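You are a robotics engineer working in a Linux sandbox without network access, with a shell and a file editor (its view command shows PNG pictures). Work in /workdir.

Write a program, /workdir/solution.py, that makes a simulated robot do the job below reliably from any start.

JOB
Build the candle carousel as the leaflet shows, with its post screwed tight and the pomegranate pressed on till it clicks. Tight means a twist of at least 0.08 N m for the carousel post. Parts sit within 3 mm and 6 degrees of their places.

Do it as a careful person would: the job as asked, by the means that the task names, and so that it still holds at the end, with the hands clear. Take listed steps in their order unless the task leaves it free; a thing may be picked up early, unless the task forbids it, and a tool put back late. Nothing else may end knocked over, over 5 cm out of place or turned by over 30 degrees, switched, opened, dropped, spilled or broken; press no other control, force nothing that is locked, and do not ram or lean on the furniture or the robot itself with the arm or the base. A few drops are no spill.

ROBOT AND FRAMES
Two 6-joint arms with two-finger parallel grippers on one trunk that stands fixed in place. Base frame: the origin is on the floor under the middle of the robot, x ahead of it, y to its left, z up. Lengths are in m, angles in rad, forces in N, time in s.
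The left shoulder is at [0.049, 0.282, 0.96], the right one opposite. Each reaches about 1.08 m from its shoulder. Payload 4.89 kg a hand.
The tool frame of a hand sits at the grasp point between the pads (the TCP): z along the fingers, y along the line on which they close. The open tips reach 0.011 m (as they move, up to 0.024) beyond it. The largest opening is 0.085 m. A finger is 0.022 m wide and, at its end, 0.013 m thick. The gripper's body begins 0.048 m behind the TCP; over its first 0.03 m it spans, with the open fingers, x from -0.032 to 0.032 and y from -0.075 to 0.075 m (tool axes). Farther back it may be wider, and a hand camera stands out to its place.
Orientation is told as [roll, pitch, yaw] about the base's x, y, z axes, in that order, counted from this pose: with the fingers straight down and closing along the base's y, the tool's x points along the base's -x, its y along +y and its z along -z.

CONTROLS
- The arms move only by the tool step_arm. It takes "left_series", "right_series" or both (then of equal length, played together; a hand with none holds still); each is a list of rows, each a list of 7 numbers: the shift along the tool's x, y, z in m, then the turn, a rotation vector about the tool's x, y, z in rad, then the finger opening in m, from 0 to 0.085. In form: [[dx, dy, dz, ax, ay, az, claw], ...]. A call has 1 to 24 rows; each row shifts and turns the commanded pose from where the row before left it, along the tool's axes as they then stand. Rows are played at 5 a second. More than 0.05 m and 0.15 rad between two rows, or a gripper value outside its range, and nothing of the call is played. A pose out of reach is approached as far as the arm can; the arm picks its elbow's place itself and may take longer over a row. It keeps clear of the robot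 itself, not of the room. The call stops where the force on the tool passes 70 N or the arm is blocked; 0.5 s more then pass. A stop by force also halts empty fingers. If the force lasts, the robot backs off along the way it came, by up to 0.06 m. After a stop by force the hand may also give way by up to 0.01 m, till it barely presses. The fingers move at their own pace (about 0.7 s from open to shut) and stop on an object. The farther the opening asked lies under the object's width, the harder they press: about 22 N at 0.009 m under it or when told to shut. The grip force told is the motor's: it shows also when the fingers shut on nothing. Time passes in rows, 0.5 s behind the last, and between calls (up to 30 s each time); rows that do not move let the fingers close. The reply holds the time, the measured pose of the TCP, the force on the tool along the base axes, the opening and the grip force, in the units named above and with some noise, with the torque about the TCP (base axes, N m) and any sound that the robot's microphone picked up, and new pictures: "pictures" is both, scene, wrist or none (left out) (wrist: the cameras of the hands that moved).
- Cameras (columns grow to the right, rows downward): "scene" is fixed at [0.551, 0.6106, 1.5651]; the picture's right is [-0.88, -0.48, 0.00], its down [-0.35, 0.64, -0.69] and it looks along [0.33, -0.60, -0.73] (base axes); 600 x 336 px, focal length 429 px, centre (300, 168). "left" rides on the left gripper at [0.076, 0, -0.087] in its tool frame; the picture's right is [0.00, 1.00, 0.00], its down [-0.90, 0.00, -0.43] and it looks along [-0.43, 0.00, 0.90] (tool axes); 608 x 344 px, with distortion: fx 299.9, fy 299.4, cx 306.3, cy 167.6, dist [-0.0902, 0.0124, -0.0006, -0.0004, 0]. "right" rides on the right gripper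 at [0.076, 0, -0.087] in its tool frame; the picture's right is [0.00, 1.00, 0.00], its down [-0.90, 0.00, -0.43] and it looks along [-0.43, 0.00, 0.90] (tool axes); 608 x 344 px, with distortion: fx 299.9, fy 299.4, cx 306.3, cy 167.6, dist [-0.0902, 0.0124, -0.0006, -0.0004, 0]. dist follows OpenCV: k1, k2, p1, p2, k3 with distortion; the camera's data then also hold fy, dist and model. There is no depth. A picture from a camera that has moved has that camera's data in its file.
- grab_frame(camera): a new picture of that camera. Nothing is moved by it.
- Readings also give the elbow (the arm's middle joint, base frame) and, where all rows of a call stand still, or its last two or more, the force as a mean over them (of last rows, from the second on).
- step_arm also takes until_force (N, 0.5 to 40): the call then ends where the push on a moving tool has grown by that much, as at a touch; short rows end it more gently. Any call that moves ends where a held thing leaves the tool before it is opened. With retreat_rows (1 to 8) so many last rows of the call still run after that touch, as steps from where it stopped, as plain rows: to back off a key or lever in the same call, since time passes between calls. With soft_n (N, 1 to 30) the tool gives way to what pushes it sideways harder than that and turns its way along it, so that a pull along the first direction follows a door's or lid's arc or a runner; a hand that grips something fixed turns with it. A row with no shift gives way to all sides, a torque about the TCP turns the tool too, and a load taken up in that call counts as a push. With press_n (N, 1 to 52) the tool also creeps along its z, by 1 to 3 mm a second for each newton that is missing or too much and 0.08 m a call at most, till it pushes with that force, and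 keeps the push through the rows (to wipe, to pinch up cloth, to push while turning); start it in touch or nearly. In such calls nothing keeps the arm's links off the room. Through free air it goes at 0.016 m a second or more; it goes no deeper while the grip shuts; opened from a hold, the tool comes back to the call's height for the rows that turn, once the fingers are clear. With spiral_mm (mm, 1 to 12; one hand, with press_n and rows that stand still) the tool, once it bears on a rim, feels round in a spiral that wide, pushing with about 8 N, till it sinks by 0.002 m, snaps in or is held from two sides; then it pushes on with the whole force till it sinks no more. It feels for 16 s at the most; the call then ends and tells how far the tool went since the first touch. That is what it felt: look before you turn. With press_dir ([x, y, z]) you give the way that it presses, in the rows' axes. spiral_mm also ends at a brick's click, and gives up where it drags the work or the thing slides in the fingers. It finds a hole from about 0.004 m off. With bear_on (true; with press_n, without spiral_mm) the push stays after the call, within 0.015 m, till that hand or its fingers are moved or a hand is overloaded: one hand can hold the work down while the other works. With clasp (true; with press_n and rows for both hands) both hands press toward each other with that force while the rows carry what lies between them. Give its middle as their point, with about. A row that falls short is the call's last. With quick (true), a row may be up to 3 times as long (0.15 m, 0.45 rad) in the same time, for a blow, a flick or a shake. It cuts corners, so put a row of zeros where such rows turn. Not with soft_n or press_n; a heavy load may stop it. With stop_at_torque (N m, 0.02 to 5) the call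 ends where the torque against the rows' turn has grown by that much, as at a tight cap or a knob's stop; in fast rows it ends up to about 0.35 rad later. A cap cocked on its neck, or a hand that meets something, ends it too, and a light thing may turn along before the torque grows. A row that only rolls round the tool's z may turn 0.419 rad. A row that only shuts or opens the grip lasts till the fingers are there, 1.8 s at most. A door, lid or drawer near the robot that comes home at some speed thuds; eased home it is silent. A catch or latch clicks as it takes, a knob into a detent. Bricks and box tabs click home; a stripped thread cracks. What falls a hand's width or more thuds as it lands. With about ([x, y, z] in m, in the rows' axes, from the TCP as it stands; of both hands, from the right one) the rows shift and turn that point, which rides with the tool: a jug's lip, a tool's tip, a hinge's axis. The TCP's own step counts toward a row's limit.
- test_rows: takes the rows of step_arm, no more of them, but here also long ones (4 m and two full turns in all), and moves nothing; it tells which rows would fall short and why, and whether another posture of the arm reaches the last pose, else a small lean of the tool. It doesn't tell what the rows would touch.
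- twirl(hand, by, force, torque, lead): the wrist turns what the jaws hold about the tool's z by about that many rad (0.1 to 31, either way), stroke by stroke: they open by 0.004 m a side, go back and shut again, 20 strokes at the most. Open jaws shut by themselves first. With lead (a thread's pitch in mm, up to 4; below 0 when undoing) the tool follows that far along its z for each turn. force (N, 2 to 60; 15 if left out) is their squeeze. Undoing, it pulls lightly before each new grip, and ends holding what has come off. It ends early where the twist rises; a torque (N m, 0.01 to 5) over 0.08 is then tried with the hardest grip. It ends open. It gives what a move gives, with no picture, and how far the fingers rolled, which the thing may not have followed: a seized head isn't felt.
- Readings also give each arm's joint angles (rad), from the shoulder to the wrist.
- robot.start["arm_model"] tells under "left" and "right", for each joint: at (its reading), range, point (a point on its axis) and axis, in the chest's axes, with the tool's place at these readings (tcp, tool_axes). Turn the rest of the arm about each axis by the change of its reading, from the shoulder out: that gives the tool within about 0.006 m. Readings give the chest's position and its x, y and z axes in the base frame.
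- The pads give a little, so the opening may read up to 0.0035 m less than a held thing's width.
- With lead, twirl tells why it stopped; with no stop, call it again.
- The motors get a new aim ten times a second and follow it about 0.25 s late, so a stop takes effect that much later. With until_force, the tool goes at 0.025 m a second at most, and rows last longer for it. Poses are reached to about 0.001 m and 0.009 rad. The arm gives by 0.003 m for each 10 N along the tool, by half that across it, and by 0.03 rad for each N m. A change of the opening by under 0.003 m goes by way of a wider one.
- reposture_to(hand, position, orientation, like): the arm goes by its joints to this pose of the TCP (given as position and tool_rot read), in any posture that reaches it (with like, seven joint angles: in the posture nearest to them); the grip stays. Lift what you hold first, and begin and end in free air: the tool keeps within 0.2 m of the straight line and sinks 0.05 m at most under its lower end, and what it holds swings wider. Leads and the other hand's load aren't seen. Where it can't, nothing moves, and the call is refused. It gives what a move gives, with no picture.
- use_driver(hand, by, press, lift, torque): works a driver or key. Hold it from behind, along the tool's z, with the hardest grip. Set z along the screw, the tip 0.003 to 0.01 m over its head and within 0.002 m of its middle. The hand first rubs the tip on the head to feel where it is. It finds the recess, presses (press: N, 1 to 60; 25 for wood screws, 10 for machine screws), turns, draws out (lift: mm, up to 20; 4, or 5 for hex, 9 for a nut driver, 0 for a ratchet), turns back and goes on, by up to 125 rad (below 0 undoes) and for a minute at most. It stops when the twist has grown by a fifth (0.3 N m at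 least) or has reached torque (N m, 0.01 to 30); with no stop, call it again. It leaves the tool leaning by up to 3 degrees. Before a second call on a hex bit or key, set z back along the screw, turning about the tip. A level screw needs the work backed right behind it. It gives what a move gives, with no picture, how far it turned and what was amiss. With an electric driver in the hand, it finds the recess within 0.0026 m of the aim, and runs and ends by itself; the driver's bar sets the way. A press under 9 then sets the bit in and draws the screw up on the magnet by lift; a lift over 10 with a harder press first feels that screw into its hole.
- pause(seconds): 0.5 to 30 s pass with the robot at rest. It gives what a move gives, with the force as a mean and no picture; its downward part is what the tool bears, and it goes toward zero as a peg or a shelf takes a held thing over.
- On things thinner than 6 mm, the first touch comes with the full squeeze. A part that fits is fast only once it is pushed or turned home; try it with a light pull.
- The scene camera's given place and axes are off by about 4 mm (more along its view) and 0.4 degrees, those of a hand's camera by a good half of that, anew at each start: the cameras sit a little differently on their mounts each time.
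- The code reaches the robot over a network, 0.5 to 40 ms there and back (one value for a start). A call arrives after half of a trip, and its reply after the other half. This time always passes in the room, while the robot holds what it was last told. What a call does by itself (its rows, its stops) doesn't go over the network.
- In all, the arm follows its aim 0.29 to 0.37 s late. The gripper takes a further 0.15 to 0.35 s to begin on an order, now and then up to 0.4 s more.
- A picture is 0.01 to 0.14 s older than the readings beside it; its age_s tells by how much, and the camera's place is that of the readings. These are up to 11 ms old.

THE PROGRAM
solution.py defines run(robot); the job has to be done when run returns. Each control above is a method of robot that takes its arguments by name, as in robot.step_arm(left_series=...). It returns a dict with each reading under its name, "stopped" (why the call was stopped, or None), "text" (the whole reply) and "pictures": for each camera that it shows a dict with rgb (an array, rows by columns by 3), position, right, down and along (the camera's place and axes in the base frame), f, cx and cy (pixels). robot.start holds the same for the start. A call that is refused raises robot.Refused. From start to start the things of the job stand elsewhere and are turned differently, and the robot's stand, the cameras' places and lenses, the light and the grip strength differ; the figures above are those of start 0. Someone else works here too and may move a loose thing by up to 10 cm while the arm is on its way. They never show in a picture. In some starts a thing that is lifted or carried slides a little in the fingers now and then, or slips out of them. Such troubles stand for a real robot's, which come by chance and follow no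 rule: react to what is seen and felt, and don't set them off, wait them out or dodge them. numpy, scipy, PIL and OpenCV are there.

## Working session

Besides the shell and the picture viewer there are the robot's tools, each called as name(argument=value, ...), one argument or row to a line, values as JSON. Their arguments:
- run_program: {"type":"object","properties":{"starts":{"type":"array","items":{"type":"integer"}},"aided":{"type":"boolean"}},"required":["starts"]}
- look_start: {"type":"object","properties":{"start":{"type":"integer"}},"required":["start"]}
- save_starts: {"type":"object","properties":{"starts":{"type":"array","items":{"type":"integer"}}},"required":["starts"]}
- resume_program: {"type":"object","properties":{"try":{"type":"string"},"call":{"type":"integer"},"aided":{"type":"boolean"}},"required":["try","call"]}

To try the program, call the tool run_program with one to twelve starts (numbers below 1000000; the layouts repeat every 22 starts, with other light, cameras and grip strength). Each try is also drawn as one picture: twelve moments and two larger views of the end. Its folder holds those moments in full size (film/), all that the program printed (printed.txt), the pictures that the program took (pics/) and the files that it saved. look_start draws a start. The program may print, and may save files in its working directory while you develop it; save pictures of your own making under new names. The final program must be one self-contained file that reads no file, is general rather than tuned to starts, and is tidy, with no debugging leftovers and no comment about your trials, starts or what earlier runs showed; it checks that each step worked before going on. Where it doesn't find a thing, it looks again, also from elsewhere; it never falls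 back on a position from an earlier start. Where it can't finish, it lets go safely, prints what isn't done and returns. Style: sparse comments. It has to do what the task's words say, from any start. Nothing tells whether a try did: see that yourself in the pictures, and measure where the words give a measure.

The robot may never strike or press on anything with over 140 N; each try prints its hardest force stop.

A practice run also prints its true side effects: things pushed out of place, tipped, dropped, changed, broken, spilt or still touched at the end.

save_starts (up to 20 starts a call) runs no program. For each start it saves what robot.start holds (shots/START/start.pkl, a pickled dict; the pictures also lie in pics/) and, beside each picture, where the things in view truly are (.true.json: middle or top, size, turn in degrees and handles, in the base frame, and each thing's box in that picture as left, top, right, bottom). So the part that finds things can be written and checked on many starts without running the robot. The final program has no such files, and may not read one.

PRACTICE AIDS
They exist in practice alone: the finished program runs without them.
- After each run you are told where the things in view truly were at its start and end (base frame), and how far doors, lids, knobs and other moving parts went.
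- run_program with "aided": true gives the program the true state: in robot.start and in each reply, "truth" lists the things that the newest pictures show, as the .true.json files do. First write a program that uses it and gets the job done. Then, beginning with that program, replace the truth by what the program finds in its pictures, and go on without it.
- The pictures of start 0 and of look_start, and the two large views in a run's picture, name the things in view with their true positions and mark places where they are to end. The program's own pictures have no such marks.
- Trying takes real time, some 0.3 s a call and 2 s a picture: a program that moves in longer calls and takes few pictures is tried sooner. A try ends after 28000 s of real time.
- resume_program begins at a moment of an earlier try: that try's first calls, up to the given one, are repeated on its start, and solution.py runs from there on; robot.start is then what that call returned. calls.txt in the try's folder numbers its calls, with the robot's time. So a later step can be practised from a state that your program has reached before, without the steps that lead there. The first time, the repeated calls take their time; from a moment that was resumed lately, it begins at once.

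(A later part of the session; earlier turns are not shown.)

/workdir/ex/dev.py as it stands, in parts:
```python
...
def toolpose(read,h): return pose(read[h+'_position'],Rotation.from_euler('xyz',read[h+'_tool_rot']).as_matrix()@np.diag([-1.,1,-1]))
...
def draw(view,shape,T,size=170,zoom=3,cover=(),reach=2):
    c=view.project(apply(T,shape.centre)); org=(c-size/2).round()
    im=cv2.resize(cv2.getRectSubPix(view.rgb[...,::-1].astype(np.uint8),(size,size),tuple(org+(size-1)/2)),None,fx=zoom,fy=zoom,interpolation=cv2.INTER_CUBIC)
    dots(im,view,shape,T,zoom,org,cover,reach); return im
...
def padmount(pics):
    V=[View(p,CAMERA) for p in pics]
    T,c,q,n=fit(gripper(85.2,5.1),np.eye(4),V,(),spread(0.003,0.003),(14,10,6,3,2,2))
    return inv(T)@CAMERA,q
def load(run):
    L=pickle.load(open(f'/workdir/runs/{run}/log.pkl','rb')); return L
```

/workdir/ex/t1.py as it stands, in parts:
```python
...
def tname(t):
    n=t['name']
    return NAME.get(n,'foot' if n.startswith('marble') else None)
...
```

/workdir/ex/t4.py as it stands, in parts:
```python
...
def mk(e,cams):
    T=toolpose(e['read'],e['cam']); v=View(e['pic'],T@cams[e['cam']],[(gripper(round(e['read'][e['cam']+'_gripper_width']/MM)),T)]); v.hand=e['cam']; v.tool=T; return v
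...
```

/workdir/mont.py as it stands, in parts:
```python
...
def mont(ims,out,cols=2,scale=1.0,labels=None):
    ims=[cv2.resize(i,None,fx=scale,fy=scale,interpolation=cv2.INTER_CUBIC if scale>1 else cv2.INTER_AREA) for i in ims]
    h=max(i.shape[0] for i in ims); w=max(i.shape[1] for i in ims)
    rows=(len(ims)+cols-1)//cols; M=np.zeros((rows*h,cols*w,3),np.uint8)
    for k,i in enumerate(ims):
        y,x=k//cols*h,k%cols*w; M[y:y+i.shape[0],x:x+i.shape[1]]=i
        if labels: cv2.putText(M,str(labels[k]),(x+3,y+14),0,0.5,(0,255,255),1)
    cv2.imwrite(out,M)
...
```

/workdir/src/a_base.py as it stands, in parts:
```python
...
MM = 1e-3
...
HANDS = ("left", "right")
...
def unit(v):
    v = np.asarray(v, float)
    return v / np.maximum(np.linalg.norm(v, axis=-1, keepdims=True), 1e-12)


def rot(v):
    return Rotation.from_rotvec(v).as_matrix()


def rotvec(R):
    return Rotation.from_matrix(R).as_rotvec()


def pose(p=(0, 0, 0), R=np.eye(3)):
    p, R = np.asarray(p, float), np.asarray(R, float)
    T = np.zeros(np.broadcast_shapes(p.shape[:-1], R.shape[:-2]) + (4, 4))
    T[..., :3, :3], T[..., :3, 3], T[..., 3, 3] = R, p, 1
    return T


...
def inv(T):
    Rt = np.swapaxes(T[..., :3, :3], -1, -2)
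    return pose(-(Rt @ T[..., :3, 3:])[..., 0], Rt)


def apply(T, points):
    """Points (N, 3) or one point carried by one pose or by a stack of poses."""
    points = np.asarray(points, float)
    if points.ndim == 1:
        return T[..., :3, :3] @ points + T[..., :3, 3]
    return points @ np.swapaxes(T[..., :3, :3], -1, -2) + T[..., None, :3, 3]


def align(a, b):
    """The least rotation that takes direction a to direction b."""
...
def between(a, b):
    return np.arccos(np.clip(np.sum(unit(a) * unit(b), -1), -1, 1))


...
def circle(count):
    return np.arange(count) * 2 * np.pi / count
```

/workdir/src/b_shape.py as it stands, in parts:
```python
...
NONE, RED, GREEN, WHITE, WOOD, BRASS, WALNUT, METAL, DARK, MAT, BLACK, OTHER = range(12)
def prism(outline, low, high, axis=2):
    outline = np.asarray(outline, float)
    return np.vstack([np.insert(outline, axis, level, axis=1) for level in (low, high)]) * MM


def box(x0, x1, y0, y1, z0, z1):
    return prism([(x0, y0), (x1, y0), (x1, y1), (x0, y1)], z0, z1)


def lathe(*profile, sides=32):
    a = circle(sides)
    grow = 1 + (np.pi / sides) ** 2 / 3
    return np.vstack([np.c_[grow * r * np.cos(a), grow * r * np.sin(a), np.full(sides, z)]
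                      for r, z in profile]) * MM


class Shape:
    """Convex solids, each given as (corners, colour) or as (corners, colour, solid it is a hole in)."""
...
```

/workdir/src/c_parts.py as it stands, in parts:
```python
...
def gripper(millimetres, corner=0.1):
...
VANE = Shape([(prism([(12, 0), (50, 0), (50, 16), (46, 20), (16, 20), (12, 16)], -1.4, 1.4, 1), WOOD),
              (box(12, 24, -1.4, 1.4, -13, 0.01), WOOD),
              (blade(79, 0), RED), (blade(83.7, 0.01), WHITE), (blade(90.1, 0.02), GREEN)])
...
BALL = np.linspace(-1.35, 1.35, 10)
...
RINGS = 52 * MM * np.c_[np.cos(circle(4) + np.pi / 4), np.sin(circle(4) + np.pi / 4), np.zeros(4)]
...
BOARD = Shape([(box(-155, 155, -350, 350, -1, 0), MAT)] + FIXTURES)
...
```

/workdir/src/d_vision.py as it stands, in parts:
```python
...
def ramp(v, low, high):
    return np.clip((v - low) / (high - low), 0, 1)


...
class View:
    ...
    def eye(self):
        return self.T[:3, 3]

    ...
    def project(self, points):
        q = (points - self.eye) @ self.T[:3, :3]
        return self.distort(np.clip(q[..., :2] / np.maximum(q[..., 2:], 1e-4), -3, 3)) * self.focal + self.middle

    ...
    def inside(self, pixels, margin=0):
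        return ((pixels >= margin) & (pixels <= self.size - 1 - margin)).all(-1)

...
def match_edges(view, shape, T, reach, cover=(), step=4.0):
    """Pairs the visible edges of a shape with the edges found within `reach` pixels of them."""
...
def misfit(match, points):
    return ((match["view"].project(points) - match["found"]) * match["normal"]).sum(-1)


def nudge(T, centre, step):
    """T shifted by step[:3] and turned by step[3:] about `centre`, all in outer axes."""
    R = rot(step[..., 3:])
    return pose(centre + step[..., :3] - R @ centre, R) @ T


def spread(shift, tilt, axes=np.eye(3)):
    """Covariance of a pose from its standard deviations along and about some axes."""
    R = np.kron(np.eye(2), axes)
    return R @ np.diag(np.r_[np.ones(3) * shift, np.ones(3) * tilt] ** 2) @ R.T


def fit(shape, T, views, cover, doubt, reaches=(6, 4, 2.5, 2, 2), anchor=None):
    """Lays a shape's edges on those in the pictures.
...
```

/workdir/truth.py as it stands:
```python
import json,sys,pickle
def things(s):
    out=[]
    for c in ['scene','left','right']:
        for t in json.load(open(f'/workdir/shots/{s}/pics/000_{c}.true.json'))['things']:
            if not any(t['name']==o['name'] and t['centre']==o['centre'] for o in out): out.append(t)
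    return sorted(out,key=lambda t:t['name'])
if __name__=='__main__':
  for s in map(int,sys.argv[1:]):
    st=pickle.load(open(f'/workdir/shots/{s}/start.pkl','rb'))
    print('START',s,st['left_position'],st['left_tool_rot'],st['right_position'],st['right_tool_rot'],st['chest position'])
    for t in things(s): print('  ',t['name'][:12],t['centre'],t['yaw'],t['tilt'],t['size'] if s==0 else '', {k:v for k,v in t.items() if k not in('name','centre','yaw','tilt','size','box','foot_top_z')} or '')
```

```bash
cd /workdir/ex; (python3 t1.py 0 2 7 9 > /tmp/a.txt &  python3 t1.py 13 15 16 21 > /tmp/b.txt; wait; grep -h -E "start|MISSED|NONE|tilt 1[0-9][0-9]" /tmp/a.txt /tmp/b.txt)
cat > ba3.py <<'EOF'
from t4 import *
def vane_s(p):
    th,x0,x1,H,c,tw,tl,zb,beta,xb,wb,xe1,xe2,xe3,we,m1,m2,m3,tb=p
    B=pose((0,0,zb*MM),rot(X*np.radians(beta)))
    def sector(xe,m,k):
        w=wb+(we-wb)*(xe-xb)/(xe3-xb)-k; t=np.linspace(-1,1,9)
        return apply(B,prism([(xb+k,wb-k),(xb+k,k-wb),*zip(m+(xe-m)*t*t,w*t)],k-tb/2,tb/2-k))
    return [(prism([(x0,0),(x1,0),(x1,H-c),(x1-c,H),(x0+c,H),(x0,H-c)],-th/2,th/2,1),WOOD),(box(x0,x0+tw,-th/2,th/2,-tl,0.01),WOOD),
        (sector(xe1,m1,0),RED),(sector(xe2,m2,0.01),WHITE),(sector(xe3,m3,0.02),GREEN)]
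def hub_s(p):
    R,h,a,b,w,r=p
    return [(lathe((R,0),(R,h)),WOOD),(lathe((r,-0.01),(r,h+0.01),sides=10),DARK,0)]+[(box(a,b,-w,w,4,h+0.01)@rot(Z*t).T,DARK,0) for t in circle(6)]
def post_s(p):
    r,rf,hf,top,hc,rc,rp,tip,cone=p
    return [(lathe((r,1),(r,top-1),sides=20),WALNUT),(lathe((rf,0),(rf,hf),sides=20),BRASS),(lathe((rc,top-hc),(rc,top),sides=20),BRASS),(lathe((rp,top-1),(rp,tip-cone),(0.5,tip),sides=10),METAL)]
def tea_s(p):
    R,r,h=p
    return [(lathe((R,0),(r,h)),METAL),(lathe((r-0.1,h-0.1),(r+0.01,h+0.02)),RED)]
def fin_s(p):
    R,zc,Rz,r,r2,c1,c2,top=p
    return [(lathe(*zip(R*np.cos(BALL),zc+Rz*np.sin(BALL)),sides=20),RED),(lathe((r,0),(r,9),(r2,23),sides=16),BRASS),(lathe((c1,44),(c2,top),sides=8),RED)]
def foot_s(p):
    R,h,rs,hs,ro,ri,hr,d=p
    C=RINGS*d/52
    return [(lathe((R,-h),(R,0),sides=48),WHITE),(lathe((rs,-1),(rs,hs),sides=10),BRASS)]+[(lathe((ro,-1),(ro,hr),sides=24)+c,BRASS) for c in C]+[(lathe((ri,-2),(ri,hr+0.01),sides=24)+c,BRASS,2+k) for k,c in enumerate(C)]
MOD=dict(vane=(vane_s,'th x0 x1 H c tw tl zb beta xb wb xe1 xe2 xe3 we m1 m2 m3 tb',[2.8,12,50,20,4,12,13,3.9,25,31.3,10.2,75.1,79.6,85.7,27.8,79,83.7,90.1,2],'x0 H'),
 hub=(hub_s,'R h a b w r',[28,18,11.7,24.4,1.8,2.8],'h'),post=(post_s,'r rf hf top hc rc rp tip cone',[7.9,8,14,125,4,8,2.4,156,4],'r rf rc top'),
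 tealight=(tea_s,'R r h',[19,18.4,16],'h'),pomegranate=(fin_s,'R zc Rz r r2 c1 c2 top',[13.8,33.7,12.7,6.3,4.5,3,4.5,52],''),
 foot=(foot_s,'R h rs hs ro ri hr d',[77,18,2.8,11,23.5,20.3,5,52],''))
CEN=dict(hub=(0,0,0.009),post=(0,0,0.078),tealight=(0,0,0.012),pomegranate=(0,0,0.026),foot=(0,0,-0.004))
def datasets():
    out=[]
    for run,s,w in [('004_start0',0,'close0'),('005_start5',5,'close5')]+[(f'012_start{s}',s,f'world{s}') for s in (0,2,7,9,13,15,16,21)]:
        st=pickle.load(open(f'/workdir/shots/{s}/start.pkl','rb'))
        L=[e for e in load(run) if e['cam']!='scene' and e.get('tag')!='claw']
        if run[:3]=='012': L=L[2:]
        cams={h:padmount([st['pictures'][h]]+[e['pic'] for e in L if e['cam']==h][:3])[0] for h in HANDS}
        board,things=pickle.load(open(f'/workdir/runs/{w}.pkl','rb'))
        things=[[n,T] for n,T in things if n in MOD]
        if not any(n=='foot' for n,T in things): things.append(['foot',board@pose((-0.055,0,0.019))])
        tr=[t for t in truth.things(s) if tname(t)]
        for th in things:
            c=apply(th[1],CEN.get(th[0],VANE.centre)); k=[t for t in tr if tname(t)==th[0] and np.linalg.norm(c-t['centre'])<0.006]
            th.append(k[0] if k else None)
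        things=[t for t in things if t[0]=='foot' or (t[2] and abs(np.degrees(between(t[1][:3,2],Z))-t[2]['tilt'])<10)]
        V=[mk(e,cams) for e in L]
        for v in V: v.maps=v.maps.astype(np.float16); v.cam0=cams[v.hand]; v.err=np.zeros(6)
        out.append(dict(s=s,V=V,things=things,board=board,mount={h:np.zeros(6) for h in HANDS}))
    return out
def P6(e): return pose(e[:3],rot(e[3:]))
def adjust(D,reaches=(3,2.5,2,2,2)):
    par={k:np.array(v[2],float) for k,v in MOD.items()}; bias=np.zeros(6)
    for reach in reaches:
        sh={k:Shape(MOD[k][0](par[k])) for k in MOD}; idx={}; n=6; dC={}
        for k in MOD:
            idx[k]=n; n+=len(par[k]); dC[k]=np.array([(np.vstack([s[0] for s in MOD[k][0](par[k]+0.001*e)])-sh[k].corners)/0.001 for e in np.eye(len(par[k]))])
        for d in D:
            d['mi']={'left':n,'right':n+6}; n+=12; d['vi']=n; n+=6*len(d['V']); d['ti']=n; n+=6*len(d['things'])
        H=np.zeros((n,n)); g=np.zeros(n); stats={k:[] for k in MOD}
        def add(cols,J,r,w): H[np.ix_(cols,cols)]+=(J.T*w)@J; g[cols]+=(J.T*w)@r
        def prior(i,val,sig): add(np.arange(i,i+len(val)),np.eye(len(val)),val,1/np.array(sig)**2)
        prior(0,bias,[0.003]*3+[0.01]*3)
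        for k in MOD: prior(idx[k],par[k]-MOD[k][2],[1e-3 if nm in MOD[k][3].split() else 1.0 for nm in MOD[k][1].split()])
        for d in D:
            for h in HANDS: prior(d['mi'][h],d['mount'][h],[3e-4]*3+[2e-3]*3)
            for i,v in enumerate(d['V']):
                prior(d['vi']+6*i,v.err,[5e-5]*3+[3e-4]*3); v.T=v.tool@v.cam0@P6(bias+d['mount'][v.hand]+v.err)
            for j,(k,T,tr) in enumerate(d['things']):
                ti=d['ti']+6*j; prior(ti,np.zeros(6),[0.01]*3+[0.1]*3); c=apply(T,CEN.get(k,VANE.centre))
                if tr and k!='vane':
                    prior(ti,c-tr['centre'],[4e-4]*3)
                    if tr['tilt']==0: prior(ti+3,rotvec(align(Z,T[:3,2]))[:2],[0.005]*2)
                cover=[(BOARD,d['board'])]+[(sh[a],b) for jj,(a,b,_) in enumerate(d['things']) if jj!=j]
                for i,v in enumerate(d['V']):
                    if not v.inside(v.project(c),-30): continue
                    m=match_edges(v,sh[k],T,reach,cover)
                    if not m: continue
                    P=apply(T,m['points']); r=misfit(m,P); slope=np.stack([misfit(m,P+1e-5*e)-r for e in (X,Y,Z)],1)/1e-5
                    Jc=-np.c_[slope@v.T[:3,:3],np.cross(P-v.eye,slope)@v.T[:3,:3]]
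                    dP=dC[k][:,m['ends'][:,0]]*(1-m['t'])+dC[k][:,m['ends'][:,1]]*m['t']
                    Jd=((dP@T[:3,:3].T)*slope).sum(-1).T
                    cols=np.r_[0:6,d['mi'][v.hand]+np.arange(6),d['vi']+6*i+np.arange(6),ti+np.arange(6),idx[k]+np.arange(len(par[k]))]
                    add(cols,np.c_[Jc,Jc,Jc,slope,np.cross(P-c,slope),Jd],r,m['weight']/(1+(r/(reach/4))**2)/0.7**2)
                    stats[k]+=list(ramp(m['weight'],0.08,0.3)*ramp(abs(r),1.2,0.5))
        x=-1.3*np.linalg.solve(H,g); bias+=x[:6]; sd=np.sqrt(np.diag(np.linalg.inv(H)))
        for k in MOD: par[k]+=x[idx[k]:idx[k]+len(par[k])]
        for d in D:
            for h in HANDS: d['mount'][h]+=x[d['mi'][h]:][:6]
            for i,v in enumerate(d['V']): v.err+=x[d['vi']+6*i:][:6]
            for j,t in enumerate(d['things']): t[1]=nudge(t[1],apply(t[1],CEN.get(t[0],VANE.centre)),x[d['ti']+6*j:][:6])
        print(reach,'bias',bias*1000,{k:round(float(np.mean(v)),2) for k,v in stats.items()},flush=True)
    for k in MOD: print(k,' '.join('%s=%.2f(%.2f)'%a for a in zip(MOD[k][1].split(),par[k],sd[idx[k]:])))
    for d in D: print(d['s'],d['mount']['left']*1000,d['mount']['right']*1000)
    print('view err',np.std([v.err for d in D for v in d['V']],0)*1000)
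    for d in D[:4]: print([(round(np.degrees(between(T[:3,2],Z)),1),tr['tilt']) for k,T,tr in d['things'] if k=='vane'])
    return par,bias
if __name__=='__main__':
    D=datasets(); par,bias=adjust(D,(3,2.5,2,2,2,2))
    sh={k:Shape(MOD[k][0](par[k])) for k in MOD}; ims=[]
    for d in D[:2]:
        for k in ('vane','foot','hub','tealight'):
            best=sorted([(np.linalg.norm(v.eye-T[:3,3]),i,j) for i,v in enumerate(d['V']) for j,(n,T,_) in enumerate(d['things']) if n==k and v.inside(v.project(T[:3,3]),60)])[:2 if k in('vane','foot') else 1]
            for _,i,j in best: ims.append(draw(d['V'][i],sh[k],d['things'][j][1],*((300,4/3) if k=='foot' else (133,3))))
    mont(ims,'/workdir/v.png',3)
EOF
time python3 ba3.py
```

```text
start 0 views 2.1
  foot        [ 0.78  -0.02   0.751] err NONE tilt 0/ yaw 90/ merit 0.42
start 2 views 1.8
  MISSED marble carousel foot [0.73, 0.03, 0.753] -90.0 0
  MISSED melon vane [0.954, 0.353, 0.744] -41.0 32
start 7 views 1.5
  MISSED melon vane [0.611, 0.255, 0.747] 97.0 109
  MISSED melon vane [0.657, -0.22, 0.743] -6.0 23
start 9 views 1.5
  MISSED marble carousel foot [0.73, 0.03, 0.753] -90.0 0
start 13 views 1.9
start 15 views 1.7
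  vane        [0.681 0.156 0.744] err [0.989 0.444 0.809] tilt 153/23 yaw -71/-71.0 merit 0.65
  MISSED marble carousel foot [0.78, -0.02, 0.753] -90.0 0
  MISSED melon vane [0.826, 0.324, 0.744] 96.0 32
start 16 views 1.5
start 21 views 1.5
3 bias [ 0.058  0.063 -0.385 -0.89  -0.269 -0.27 ] {'vane': 0.8, 'hub': 0.87, 'post': 0.79, 'tealight': 0.71, 'pomegranate': 0.82, 'foot': 0.51}
2.5 bias [ 0.127 -0.099 -0.281 -1.05  -0.381 -0.283] {'vane': 0.88, 'hub': 0.91, 'post': 0.86, 'tealight': 0.72, 'pomegranate': 0.89, 'foot': 0.63}
2 bias [ 0.137 -0.094 -0.296 -1.047 -0.4   -0.294] {'vane': 0.89, 'hub': 0.92, 'post': 0.87, 'tealight': 0.74, 'pomegranate': 0.89, 'foot': 0.65}
2 bias [ 0.142 -0.139 -0.285 -1.125 -0.41  -0.316] {'vane': 0.89, 'hub': 0.91, 'post': 0.87, 'tealight': 0.74, 'pomegranate': 0.88, 'foot': 0.65}
2 bias [ 0.15  -0.149 -0.296 -1.126 -0.429 -0.297] {'vane': 0.89, 'hub': 0.91, 'post': 0.86, 'tealight': 0.74, 'pomegranate': 0.88, 'foot': 0.66}
2 bias [ 0.129 -0.157 -0.296 -1.133 -0.395 -0.295] {'vane': 0.89, 'hub': 0.91, 'post': 0.86, 'tealight': 0.74, 'pomegranate': 0.88, 'foot': 0.66}
vane th=2.46(0.04) x0=12.00(0.00) x1=49.63(0.05) H=20.00(0.00) c=4.49(0.08) tw=11.79(0.06) tl=12.39(0.09) zb=4.68(0.04) beta=22.83(0.08) xb=31.33(0.03) wb=10.20(0.02) xe1=74.97(0.04) xe2=79.48(0.04) xe3=85.64(0.04) we=27.75(0.02) m1=78.76(0.04) m2=83.56(0.04) m3=89.99(0.04) tb=1.69(0.04)
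hub R=27.70(0.02) h=18.00(0.00) a=11.56(0.06) b=24.35(0.05) w=1.89(0.02) r=2.76(0.06)
post r=7.90(0.00) rf=8.00(0.00) hf=14.00(1.00) top=125.00(0.00) hc=2.68(0.13) rc=8.00(0.00) rp=2.37(0.04) tip=156.81(0.35) cone=3.69(0.57)
tealight R=18.91(0.05) r=18.18(0.01) h=16.00(0.00)
pomegranate R=13.55(0.03) zc=33.73(0.10) Rz=12.66(0.09) r=6.30(0.04) r2=4.51(0.20) c1=2.28(0.55) c2=4.47(0.10) top=51.76(0.16)
foot R=76.42(0.03) h=16.52(0.17) rs=2.89(0.04) hs=10.48(0.17) ro=22.91(0.01) ri=19.83(0.02) hr=5.88(0.07) d=51.06(0.02)
0 [-0.381 -0.31  -0.065 -0.361  1.126 -0.349] [0. 0. 0. 0. 0. 0.]
5 [-0.11  -0.18   0.098  0.313  0.124 -0.474] [-0.065 -0.177  0.351  0.55   0.445  0.377]
0 [-0.058  0.07  -0.138 -0.788  0.57   0.573] [-0.012 -0.189 -0.056 -0.713 -0.348 -0.354]
2 [ 0.106 -0.076  0.118 -0.195 -1.031 -0.247] [ 0.309  0.139 -0.099 -0.267  0.153 -1.659]
7 [ 0.247 -0.065 -0.298 -0.521  0.081  0.585] [-0.302  0.067 -0.184 -0.216  0.595 -0.171]
9 [ 0.067  0.196 -0.108  0.614 -0.576  0.387] [ 0.151 -0.014 -0.128 -0.588  0.484  0.907]
13 [-0.126  0.228  0.025  1.616 -0.137 -0.48 ] [-0.03   0.074  0.144  0.329  0.37  -1.49 ]
15 [ 0.131  0.187 -0.134  1.033 -0.477  1.077] [-0.135  0.047  0.179 -1.085 -0.037 -0.281]
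16 [ 0.103  0.037  0.066  1.137 -0.735  0.444] [ 0.134  0.009  0.095  0.091  0.312 -0.645]
21 [ 0.178 -0.002  0.075  0.207 -1.01   0.56 ] [-0.206 -0.042  0.056 -1.2    0.077  1.227]
view err [0.03  0.03  0.024 0.25  0.245 0.175]
[(np.float64(27.4), 27), (np.float64(27.4), 27), (np.float64(25.4), 23), (np.float64(25.6), 23), (np.float64(26.3), 27), (np.float64(29.1), 27)]
[(np.float64(3.7), 4), (np.float64(28.1), 27), (np.float64(26.8), 27), (np.float64(29.1), 29), (np.float64(20.7), 20), (np.float64(26.1), 23)]
[(np.float64(23.8), 23), (np.float64(24.0), 23), (np.float64(27.5), 27), (np.float64(27.2), 27), (np.float64(28.8), 27), (np.float64(25.8), 27)]
[(np.float64(27.6), 27), (np.float64(28.7), 27), (np.float64(27.4), 27), (np.float64(40.8), 40), (np.float64(27.6), 27)]
real	1m52.283s
user	1m49.332s
sys	0m2.938s
```

View /workdir/v.png

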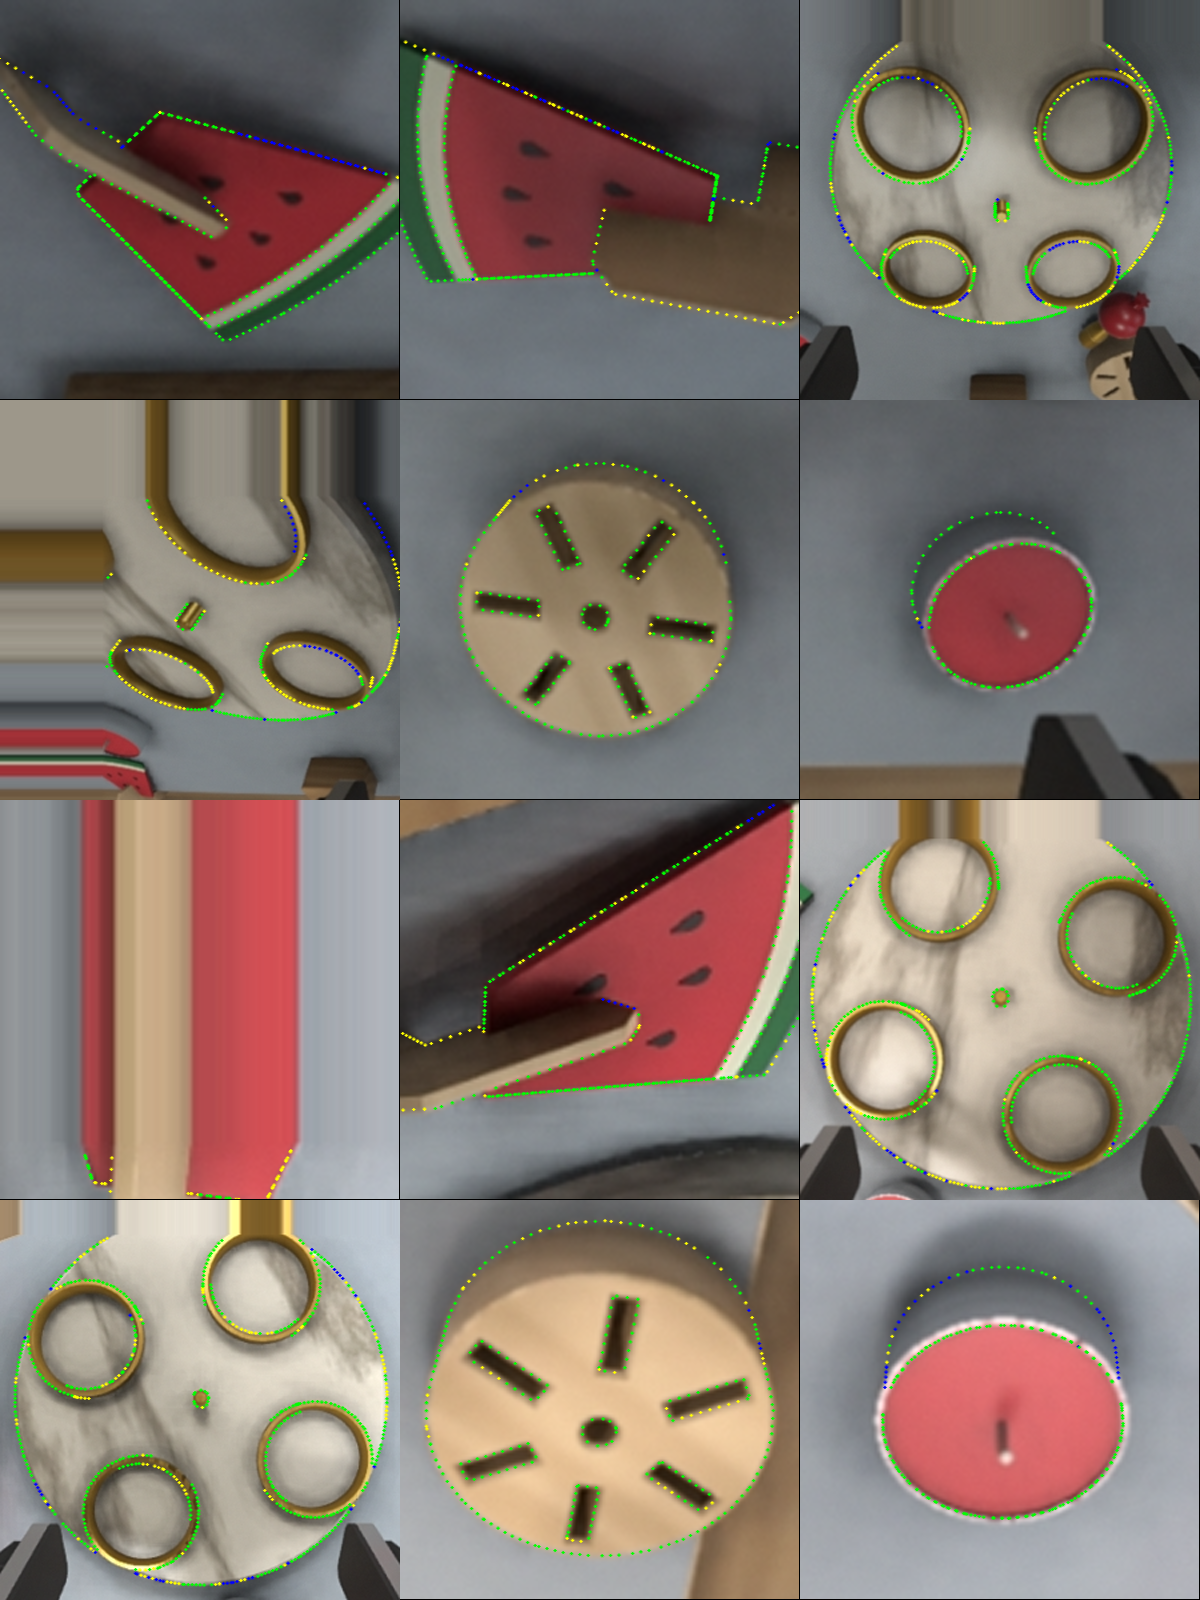

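```bash
cd /workdir/ex; cat e5.py e6.py | head -70; cat > t5.py <<'EOF'
from t4 import *
M=load('009_start27'); N=load('010_start27')
sel=M[11:]+N
for e in sel: print(e['tag'],e['cam'],e['read']['right_position'],e['read']['right_tool_rot'],e['read']['right_gripper_width'],e['read']['left_gripper_width'])
mont([np.array(e['pic']['rgb'])[...,::-1].astype(np.uint8) for e in sel if e['cam']=='left'],'/workdir/v.png',3,0.66,[e['tag'] for e in sel if e['cam']=='left'])
EOF
python3 t5.py
```

```text
def run(robot):
    b=Bot(robot); L,Rt='left','right'; b.grip[L]=0.03
    b.upd(robot.pause(seconds=0.5))
    def rest(h):
        b.upd(robot.pause(seconds=0.5)); print('  at',b.last[h+'_position'],b.last[h+'_contact_force'],b.last[h+'_ft_torque'],b.last[h+'_gripper_width'])
    a=np.radians(44.3); C=np.array([0.73+0.052*np.cos(a),0.03+0.052*np.sin(a),0]); R=rpy(0,0,a+np.pi/2-np.pi)
    R=rpy(0,0,a-np.pi/2+np.pi/2)
    b.move(L,C+[0.03,0.03,0.97],R); b.move(L,C+[0.0,0.0,0.96],R)
    b.move(L,C+[0.06,0.06,0.96],rpy(0,0.5,a)); b.move(L,[0.7,0.3,0.9],rpy(0,0,0)); b.move(L,[0.702,0.34,0.77],rpy(0,0,0),step=0.02); b.claw(L,0.07); b.move(L,[0.702,0.34,0.9],rpy(0,0,0))
    b.move(Rt,[0.72,-0.10,0.93],rpy(0,-0.9,1.57))
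    R=rpy(0,-0.1,-0.3)
    b.move(L,[0.916,0.156,0.86],R,g=0.08); b.snap(L,'hub')
    b.exact(L,[0.916,0.156,0.785],R); b.exact(L,[0.916,0.156,0.766],R); b.claw(L,0.047); b.snap(L,'hubheld')
    b.move(L,[0.9,0.156,0.9],R); b.snap(L,'hubheld')
    b.move(L,[0.73,0.08,0.99],rpy(0,-1.0,-1.2)); b.move(L,[0.73,0.03,0.97],rpy(0,-1.1,-1.2)); b.snap(Rt,'hubheld')
    b.move(L,[0.73,0.05,0.99],R)
    b.exact(L,[0.73,0.03,0.945],R); b.snap(Rt,'hubheld'); b.snap(L,'hubheld')
    b.move(L,[0.73,0.03,0.90],R,step=0.004,until_force=4); rest(L); b.snap(Rt,'hubheld')
    b.claw(L,0.07); b.move(L,[0.73,0.03,0.96],R); b.snap(L,'hubon'); b.snap(Rt,'hubon')
    b.move(Rt,[0.68,-0.18,0.93],rpy(0,0,1.57),g=0.012)
    b.move(L,[0.73,0.14,0.96],rpy(0,-0.8,-1.45),g=0.085); b.snap(L,'hubon')
    TV=np.array([[0,1,0],[-0.9977,0,-0.067],[-0.067,0,0.9977]]); O=np.array([0.68,-0.136,0.7595])
    R=rpy(0,-0.067,1.5708); G=O+TV@[0.027,0,0.0115+0.024]
    b.move(Rt,G+[0,0,0.03],R); b.snap(Rt,'vane'); b.exact(Rt,G,R); b.claw(Rt,0); b.snap(Rt,'vaneheld')
    b.move(Rt,G+TV[:,2]*0.03,R,step=0.005,v=True); b.snap(Rt,'vaneheld')
    b.move(Rt,[0.7,-0.15,0.99],rpy(0,0,1.57))
    for yaw,pitch in((1.57,-0.9),(0.8,-0.6),(0,0),(-1,0),(-1.57,0.5)):
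        b.move(Rt,[0.73,-0.0,0.985],rpy(0,pitch,yaw)); b.snap(L,'vaneheld')
    b.snap(Rt,'vaneheld')
    b.move(Rt,[0.73,-0.05,0.99],rpy(0,0,0))
    b.save()
def run(robot):
    b=Bot(robot); L,Rt='left','right'; b.grip[Rt]=0.0
    b.upd(robot.pause(seconds=0.5))
    def rest(h):
        o=b.upd(robot.pause(seconds=0.5)); print('  at',b.last[h+'_position'],b.last[h+'_contact_force'],b.last[h+'_ft_torque'],b.last[h+'_gripper_width'],b.extra(o))
    H=np.array([0.7303,0.0298,0.900]); a=np.radians(205); u=np.array([np.cos(a),np.sin(a),0]); v=np.array([-u[1],u[0],0]); R=rpy(0,0,a-np.pi)
    G=H+0.027*u+[0,0,0.0355]; up=np.array([0,0,1.])
    b.move(Rt,G+up*0.03,R)
    for du,dv in((0,0),(0.0015,0),(-0.0015,0),(0.003,0),(0,0.0012),(0,-0.0012)):
        P=G+du*u+dv*v; print('OFF',du,dv)
        b.exact(Rt,P+up*0.016,R,0.0003); 
        if du==0 and dv==0: b.snap(Rt,'above'); b.snap(L,'above')
        b.move(Rt,P+up*0.007,R,step=0.001,until_force=3); rest(Rt); b.snap(L,'in')
        b.move(Rt,P+up*0.018,R,step=0.004)
    b.snap(Rt,'above')
    b.exact(Rt,G+up*0.016,R,0.0003)
    for z in (0.008,0.004,0.002,0.0,-0.002,-0.004):
        b.move(Rt,G+up*z,R,step=0.001,until_force=12); rest(Rt)
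    b.snap(L,'home'); b.snap(Rt,'home')
    b.move(Rt,G+up*0.006,R,step=0.001); rest(Rt); b.snap(L,'pulled')
    b.move(Rt,G-up*0.003,R,step=0.001,until_force=8); rest(Rt)
    b.claw(Rt,0.012); b.move(Rt,G+up*0.06,R); b.snap(L,'set'); b.snap(Rt,'set')
    b.save()
vaneheld right [0.6798, -0.1656, 0.7931] [-0.002, -0.063, 1.576] 0.0024 0.0852
vaneheld right [0.6778, -0.1687, 0.8223] [0.002, -0.068, 1.567] 0.0024 0.0852
vaneheld left [0.7312, -0.0003, 0.9844] [0.002, -0.899, 1.566] 0.0024 0.0852
vaneheld left [0.731, 0.0009, 0.9857] [0.0, -0.604, 0.803] 0.0024 0.0852
vaneheld left [0.7299, -0.0011, 0.9843] [0.0, 0.002, 0.0] 0.0024 0.0852
vaneheld left [0.7298, 0.0004, 0.9851] [-0.002, 0.002, -1.003] 0.0024 0.0852
vaneheld left [0.7297, -0.0001, 0.9854] [0.002, 0.499, -1.567] 0.0024 0.0852
vaneheld right [0.7297, -0.0001, 0.9854] [0.002, 0.499, -1.567] 0.0024 0.0852
above right [0.706, 0.0186, 0.9509] [-0.002, -0.002, 0.442] 0.0024 0.0852
above left [0.706, 0.0186, 0.9509] [-0.002, -0.002, 0.442] 0.0024 0.0852
in left [0.7055, 0.0182, 0.9432] [-0.002, 0.0, 0.433] 0.0024 0.0852
in left [0.7047, 0.0182, 0.9425] [0.003, 0.0, 0.44] 0.0024 0.0852
in left [0.707, 0.0188, 0.9492] [0.0, 0.002, 0.435] 0.0024 0.0852
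in left [0.7031, 0.0176, 0.9466] [0.006, -0.004, 0.442] 0.0024 0.0852
in left [0.7063, 0.0165, 0.9484] [-0.002, -0.003, 0.435] 0.0024 0.0852
in left [0.706, 0.0202, 0.9486] [0.003, 0.0, 0.441] 0.0024 0.0852
above right [0.7056, 0.0192, 0.9533] [0.003, 0.0, 0.433] 0.0024 0.0852
home left [0.7053, 0.0186, 0.9354] [0.0, 0.0, 0.438] 0.0024 0.0852
home right [0.7053, 0.0186, 0.9354] [0.0, 0.0, 0.438] 0.0024 0.0852
pulled left [0.7062, 0.0183, 0.9362] [0.0, 0.002, 0.431] 0.0024 0.0852
set left [0.7064, 0.0178, 0.9904] [-0.009, -0.002, 0.431] 0.012 0.0852
set right [0.7064, 0.0178, 0.9904] [-0.009, -0.002, 0.431] 0.012 0.0852
```

View /workdir/v.png

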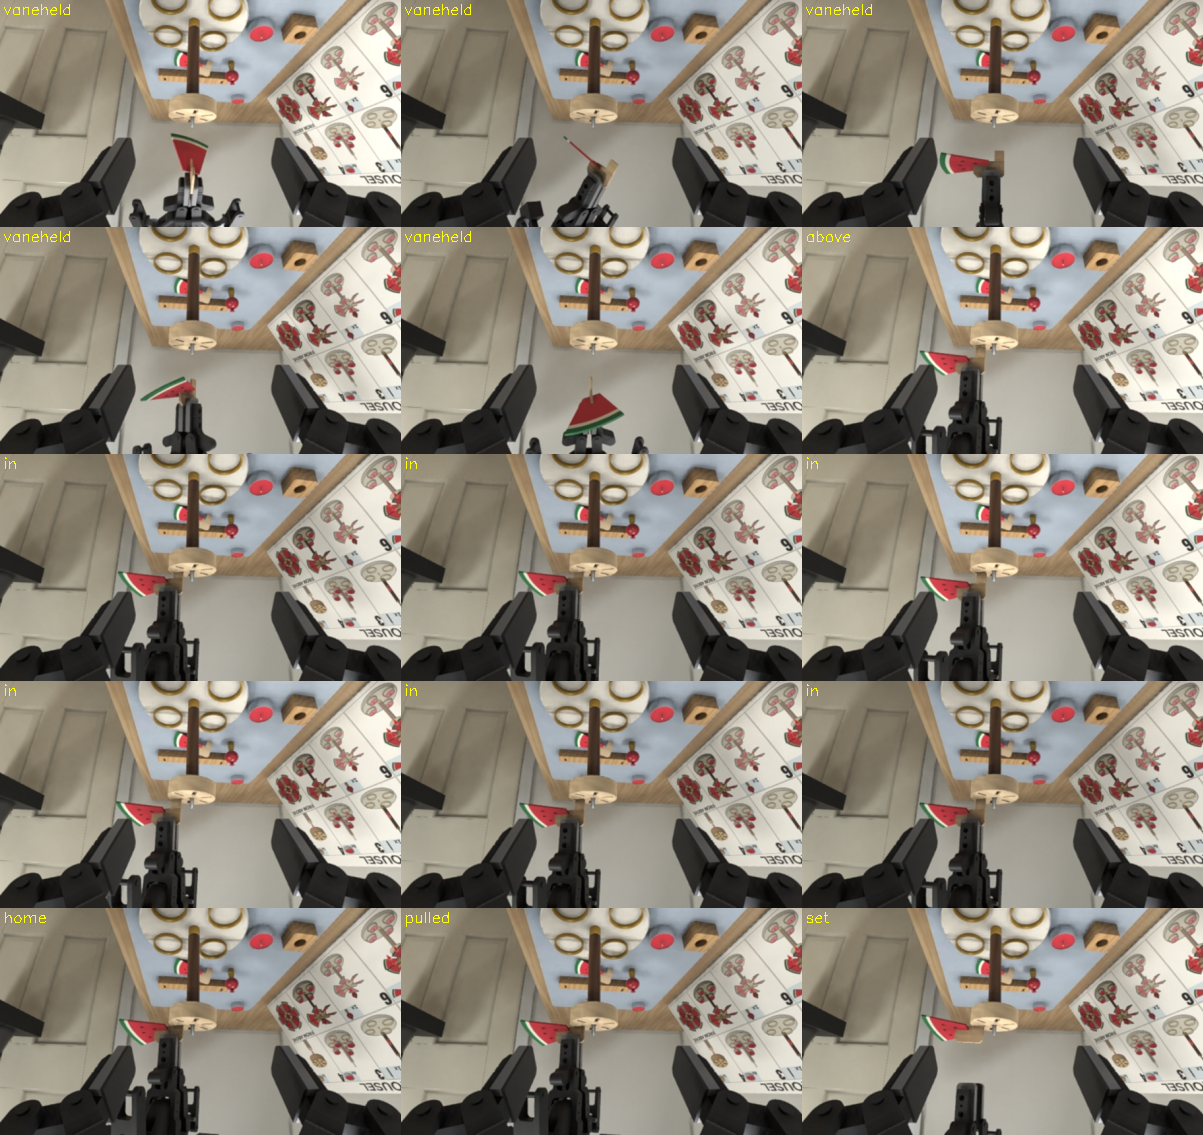

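```bash
cd /workdir/ex; python3 - <<'EOF'
s=open('ba3.py').read()
s=s.replace("[2.8,12,50,20,4,12,13,3.9,25,31.3,10.2,75.1,79.6,85.7,27.8,79,83.7,90.1,2]","[2.5,12,49.8,20,4.3,11.9,12.7,4.7,22,31.33,10.2,74.97,79.48,85.64,27.75,78.76,83.56,90,1.7]")
s=s.replace("[77,18,2.8,11,23.5,20.3,5,52]","[76.5,16.5,2.9,10.5,22.9,19.8,5.9,51]")
s=s.replace("    return out\ndef P6","""    M=load('009_start27'); N=load('010_start27'); A=load('007_start27')
    cams={h:padmount([e['pic'] for e in A+M if e['cam']==h and e['read'][h+'_gripper_width']>0.085 and e['tag']!='screw'][:4])[0] for h in HANDS}
    V=[]
    for e in M[12:]+N[:2]:
        v=mk(e,cams); Ti=inv(toolpose(e['read'],'right')); v.tool=Ti@v.tool; v.cam0=cams[v.hand]; v.err=np.zeros(6); v.T=v.tool@v.cam0
        v.cover=[(gripper(round(e['read'][h+'_gripper_width']/MM)),Ti@toolpose(e['read'],h)) for h in HANDS]; V.append(v)
    T=inv(pose((0.027,0,0.0355),rot(np.pi*X)))
    T=fit(VANE,T,V,(),spread(0.002,0.03))[0]
    out.insert(0,dict(s=27,V=V,things=[['vane',T,None]],board=pose((0,0,9)),mount={h:np.zeros(6) for h in HANDS},held=1))
    return out
def P6""")
s=s.replace("                if tr and k!='vane':","                if d.get('held'):\n                    prior(ti+1,[apply(T,(0.027,0,0.015))[1]],[2e-4]); w=rotvec(align(-Y,T[:3,1])); prior(ti+3,w,[0.003,9,0.003]); print('held',inv(T)[:3,3]*1000,w,np.degrees(rotvec(inv(T)[:3,:3]@rot(np.pi*X))))\n                if tr and k=='vane' and tr['tilt']>15:\n                    ax=unit(np.cross(Z,T[:3,2])); add(np.arange(ti+3,ti+6),ax[None],np.array([between(T[:3,2],Z)-np.radians(tr['tilt'])]),np.array([1/0.006**2]))\n                if tr and k!='vane':")
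s=s.replace("for d in D[:4]: print","for d in D[1:4]: print")
s=s[:s.index("    for d in D[:2]:\n        for k in")]+"""    d=D[0]; ims=[draw(v,sh['vane'],d['things'][0][1],133 if v.hand=='left' else 200,3 if v.hand=='left' else 2) for v in d['V']]
    mont(ims,'/workdir/v.png',3)
"""
s=s.replace("(3,2.5,2,2,2,2))","(3,2.5,2,2,2,2,2))").replace("x=-1.3*","x=-1.5*")
open('ba3.py','w').write(s)
EOF
time python3 ba3.py | cut -c1-400
```

```text
held [28.604 -1.099 34.909] [-0.051  0.     0.002] [2.898 0.426 0.086]
3 bias [ 0.099  0.005 -0.454 -1.253 -0.503 -0.367] {'vane': 0.7, 'hub': 0.87, 'post': 0.79, 'tealight': 0.71, 'pomegranate': 0.82, 'foot': 0.54}
held [28.192  0.627 35.063] [0.012 0.    0.001] [-0.68   0.24   0.037]
2.5 bias [ 0.124 -0.177 -0.215 -1.168 -0.544 -0.388] {'vane': 0.87, 'hub': 0.91, 'post': 0.86, 'tealight': 0.71, 'pomegranate': 0.88, 'foot': 0.65}
held [28.195 -0.125 35.223] [-0.007  0.     0.004] [0.403 0.282 0.227]
2 bias [ 0.143 -0.093 -0.297 -1.103 -0.611 -0.52 ] {'vane': 0.89, 'hub': 0.92, 'post': 0.86, 'tealight': 0.75, 'pomegranate': 0.89, 'foot': 0.67}
held [28.23   0.179 35.034] [-0.001  0.     0.003] [0.086 0.323 0.189]
2 bias [ 0.153 -0.149 -0.269 -1.163 -0.593 -0.481] {'vane': 0.89, 'hub': 0.91, 'post': 0.87, 'tealight': 0.73, 'pomegranate': 0.88, 'foot': 0.69}
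held [28.186  0.066 35.029] [-0.004  0.     0.003] [0.228 0.309 0.188]
2 bias [ 0.142 -0.152 -0.279 -1.165 -0.597 -0.509] {'vane': 0.89, 'hub': 0.91, 'post': 0.87, 'tealight': 0.74, 'pomegranate': 0.88, 'foot': 0.68}
held [28.174  0.079 35.077] [-0.004  0.     0.003] [0.218 0.315 0.197]
2 bias [ 0.141 -0.183 -0.275 -1.23  -0.571 -0.513] {'vane': 0.89, 'hub': 0.92, 'post': 0.87, 'tealight': 0.74, 'pomegranate': 0.88, 'foot': 0.68}
held [28.166  0.065 35.087] [-0.004  0.     0.003] [0.242 0.306 0.191]
2 bias [ 0.131 -0.163 -0.287 -1.157 -0.562 -0.493] {'vane': 0.89, 'hub': 0.91, 'post': 0.86, 'tealight': 0.74, 'pomegranate': 0.89, 'foot': 0.68}
vane th=2.44(0.03) x0=12.00(0.00) x1=49.65(0.05) H=20.00(0.00) c=4.58(0.07) tw=11.81(0.06) tl=12.63(0.08) zb=4.60(0.04) beta=22.37(0.06) xb=31.33(0.03) wb=10.18(0.01) xe1=74.97(0.04) xe2=79.48(0.04) xe3=85.62(0.04) we=27.72(0.02) m1=78.77(0.04) m2=83.55(0.04) m3=89.99(0.04) tb=1.74(0.03)
hub R=27.71(0.02) h=18.00(0.00) a=11.58(0.06) b=24.36(0.05) w=1.89(0.02) r=2.75(0.06)
post r=7.90(0.00) rf=8.00(0.00) hf=14.00(1.00) top=125.00(0.00) hc=2.63(0.13) rc=8.00(0.00) rp=2.37(0.04) tip=156.72(0.41) cone=3.58(0.62)
tealight R=18.90(0.05) r=18.18(0.01) h=16.00(0.00)
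pomegranate R=13.55(0.03) zc=33.73(0.10) Rz=12.66(0.09) r=6.30(0.04) r2=4.50(0.20) c1=2.83(0.61) c2=4.42(0.10) top=51.82(0.16)
foot R=76.47(0.03) h=13.42(0.11) rs=2.89(0.04) hs=10.57(0.18) ro=22.90(0.01) ri=19.82(0.02) hr=6.01(0.07) d=51.05(0.02)
27 [-0.292  0.118  0.152 -0.472  0.591 -3.45 ] [ 0.179 -0.103  0.145  0.447 -3.438  0.429]
0 [-0.36  -0.325 -0.103 -0.489  1.25  -0.23 ] [0. 0. 0. 0. 0. 0.]
5 [-0.117 -0.179  0.083  0.32   0.322 -0.318] [-0.072 -0.157  0.34   0.643  0.649  0.549]
0 [-0.041 -0.007 -0.147 -1.117  0.757  0.79 ] [ 0.031 -0.215 -0.101 -0.794 -0.312 -0.17 ]
2 [ 0.174 -0.044  0.102 -0.082 -1.    -0.109] [ 0.305  0.196 -0.088 -0.14   0.271 -1.465]
7 [ 0.262 -0.048 -0.291 -0.264  0.172  0.65 ] [-0.233  0.051 -0.208 -0.108  0.606  0.002]
9 [ 0.089  0.167 -0.153  0.519 -0.402  0.56 ] [ 0.159 -0.017 -0.125 -0.563  0.675  1.137]
13 [-0.022  0.23   0.024  1.555 -0.203 -0.15 ] [-0.076  0.074  0.094  0.314  0.648 -1.321]
15 [ 0.14   0.147 -0.148  1.038 -0.397  1.107] [-0.197  0.068  0.19  -1.013  0.24  -0.234]
16 [ 0.125  0.027  0.     1.081 -0.578  0.735] [-0.014  0.051  0.106  0.306  0.819 -0.455]
21 [ 0.183  0.045  0.061  0.194 -0.845  0.815] [-0.22  -0.081  0.066 -1.421  0.152  1.108]
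view err [0.029 0.03  0.024 0.253 0.237 0.17 ]
[(np.float64(27.1), 27), (np.float64(27.1), 27), (np.float64(23.6), 23), (np.float64(23.4), 23), (np.float64(26.8), 27), (np.float64(27.0), 27)]
[(np.float64(3.6), 4), (np.float64(27.7), 27), (np.float64(26.6), 27), (np.float64(28.7), 29), (np.float64(20.3), 20), (np.float64(23.0), 23)]
[(np.float64(23.2), 23), (np.float64(23.3), 23), (np.float64(27.1), 27), (np.float64(27.0), 27), (np.float64(27.4), 27), (np.float64(26.6), 27)]
real	2m19.471s
user	2m15.885s
sys	0m3.278s
```

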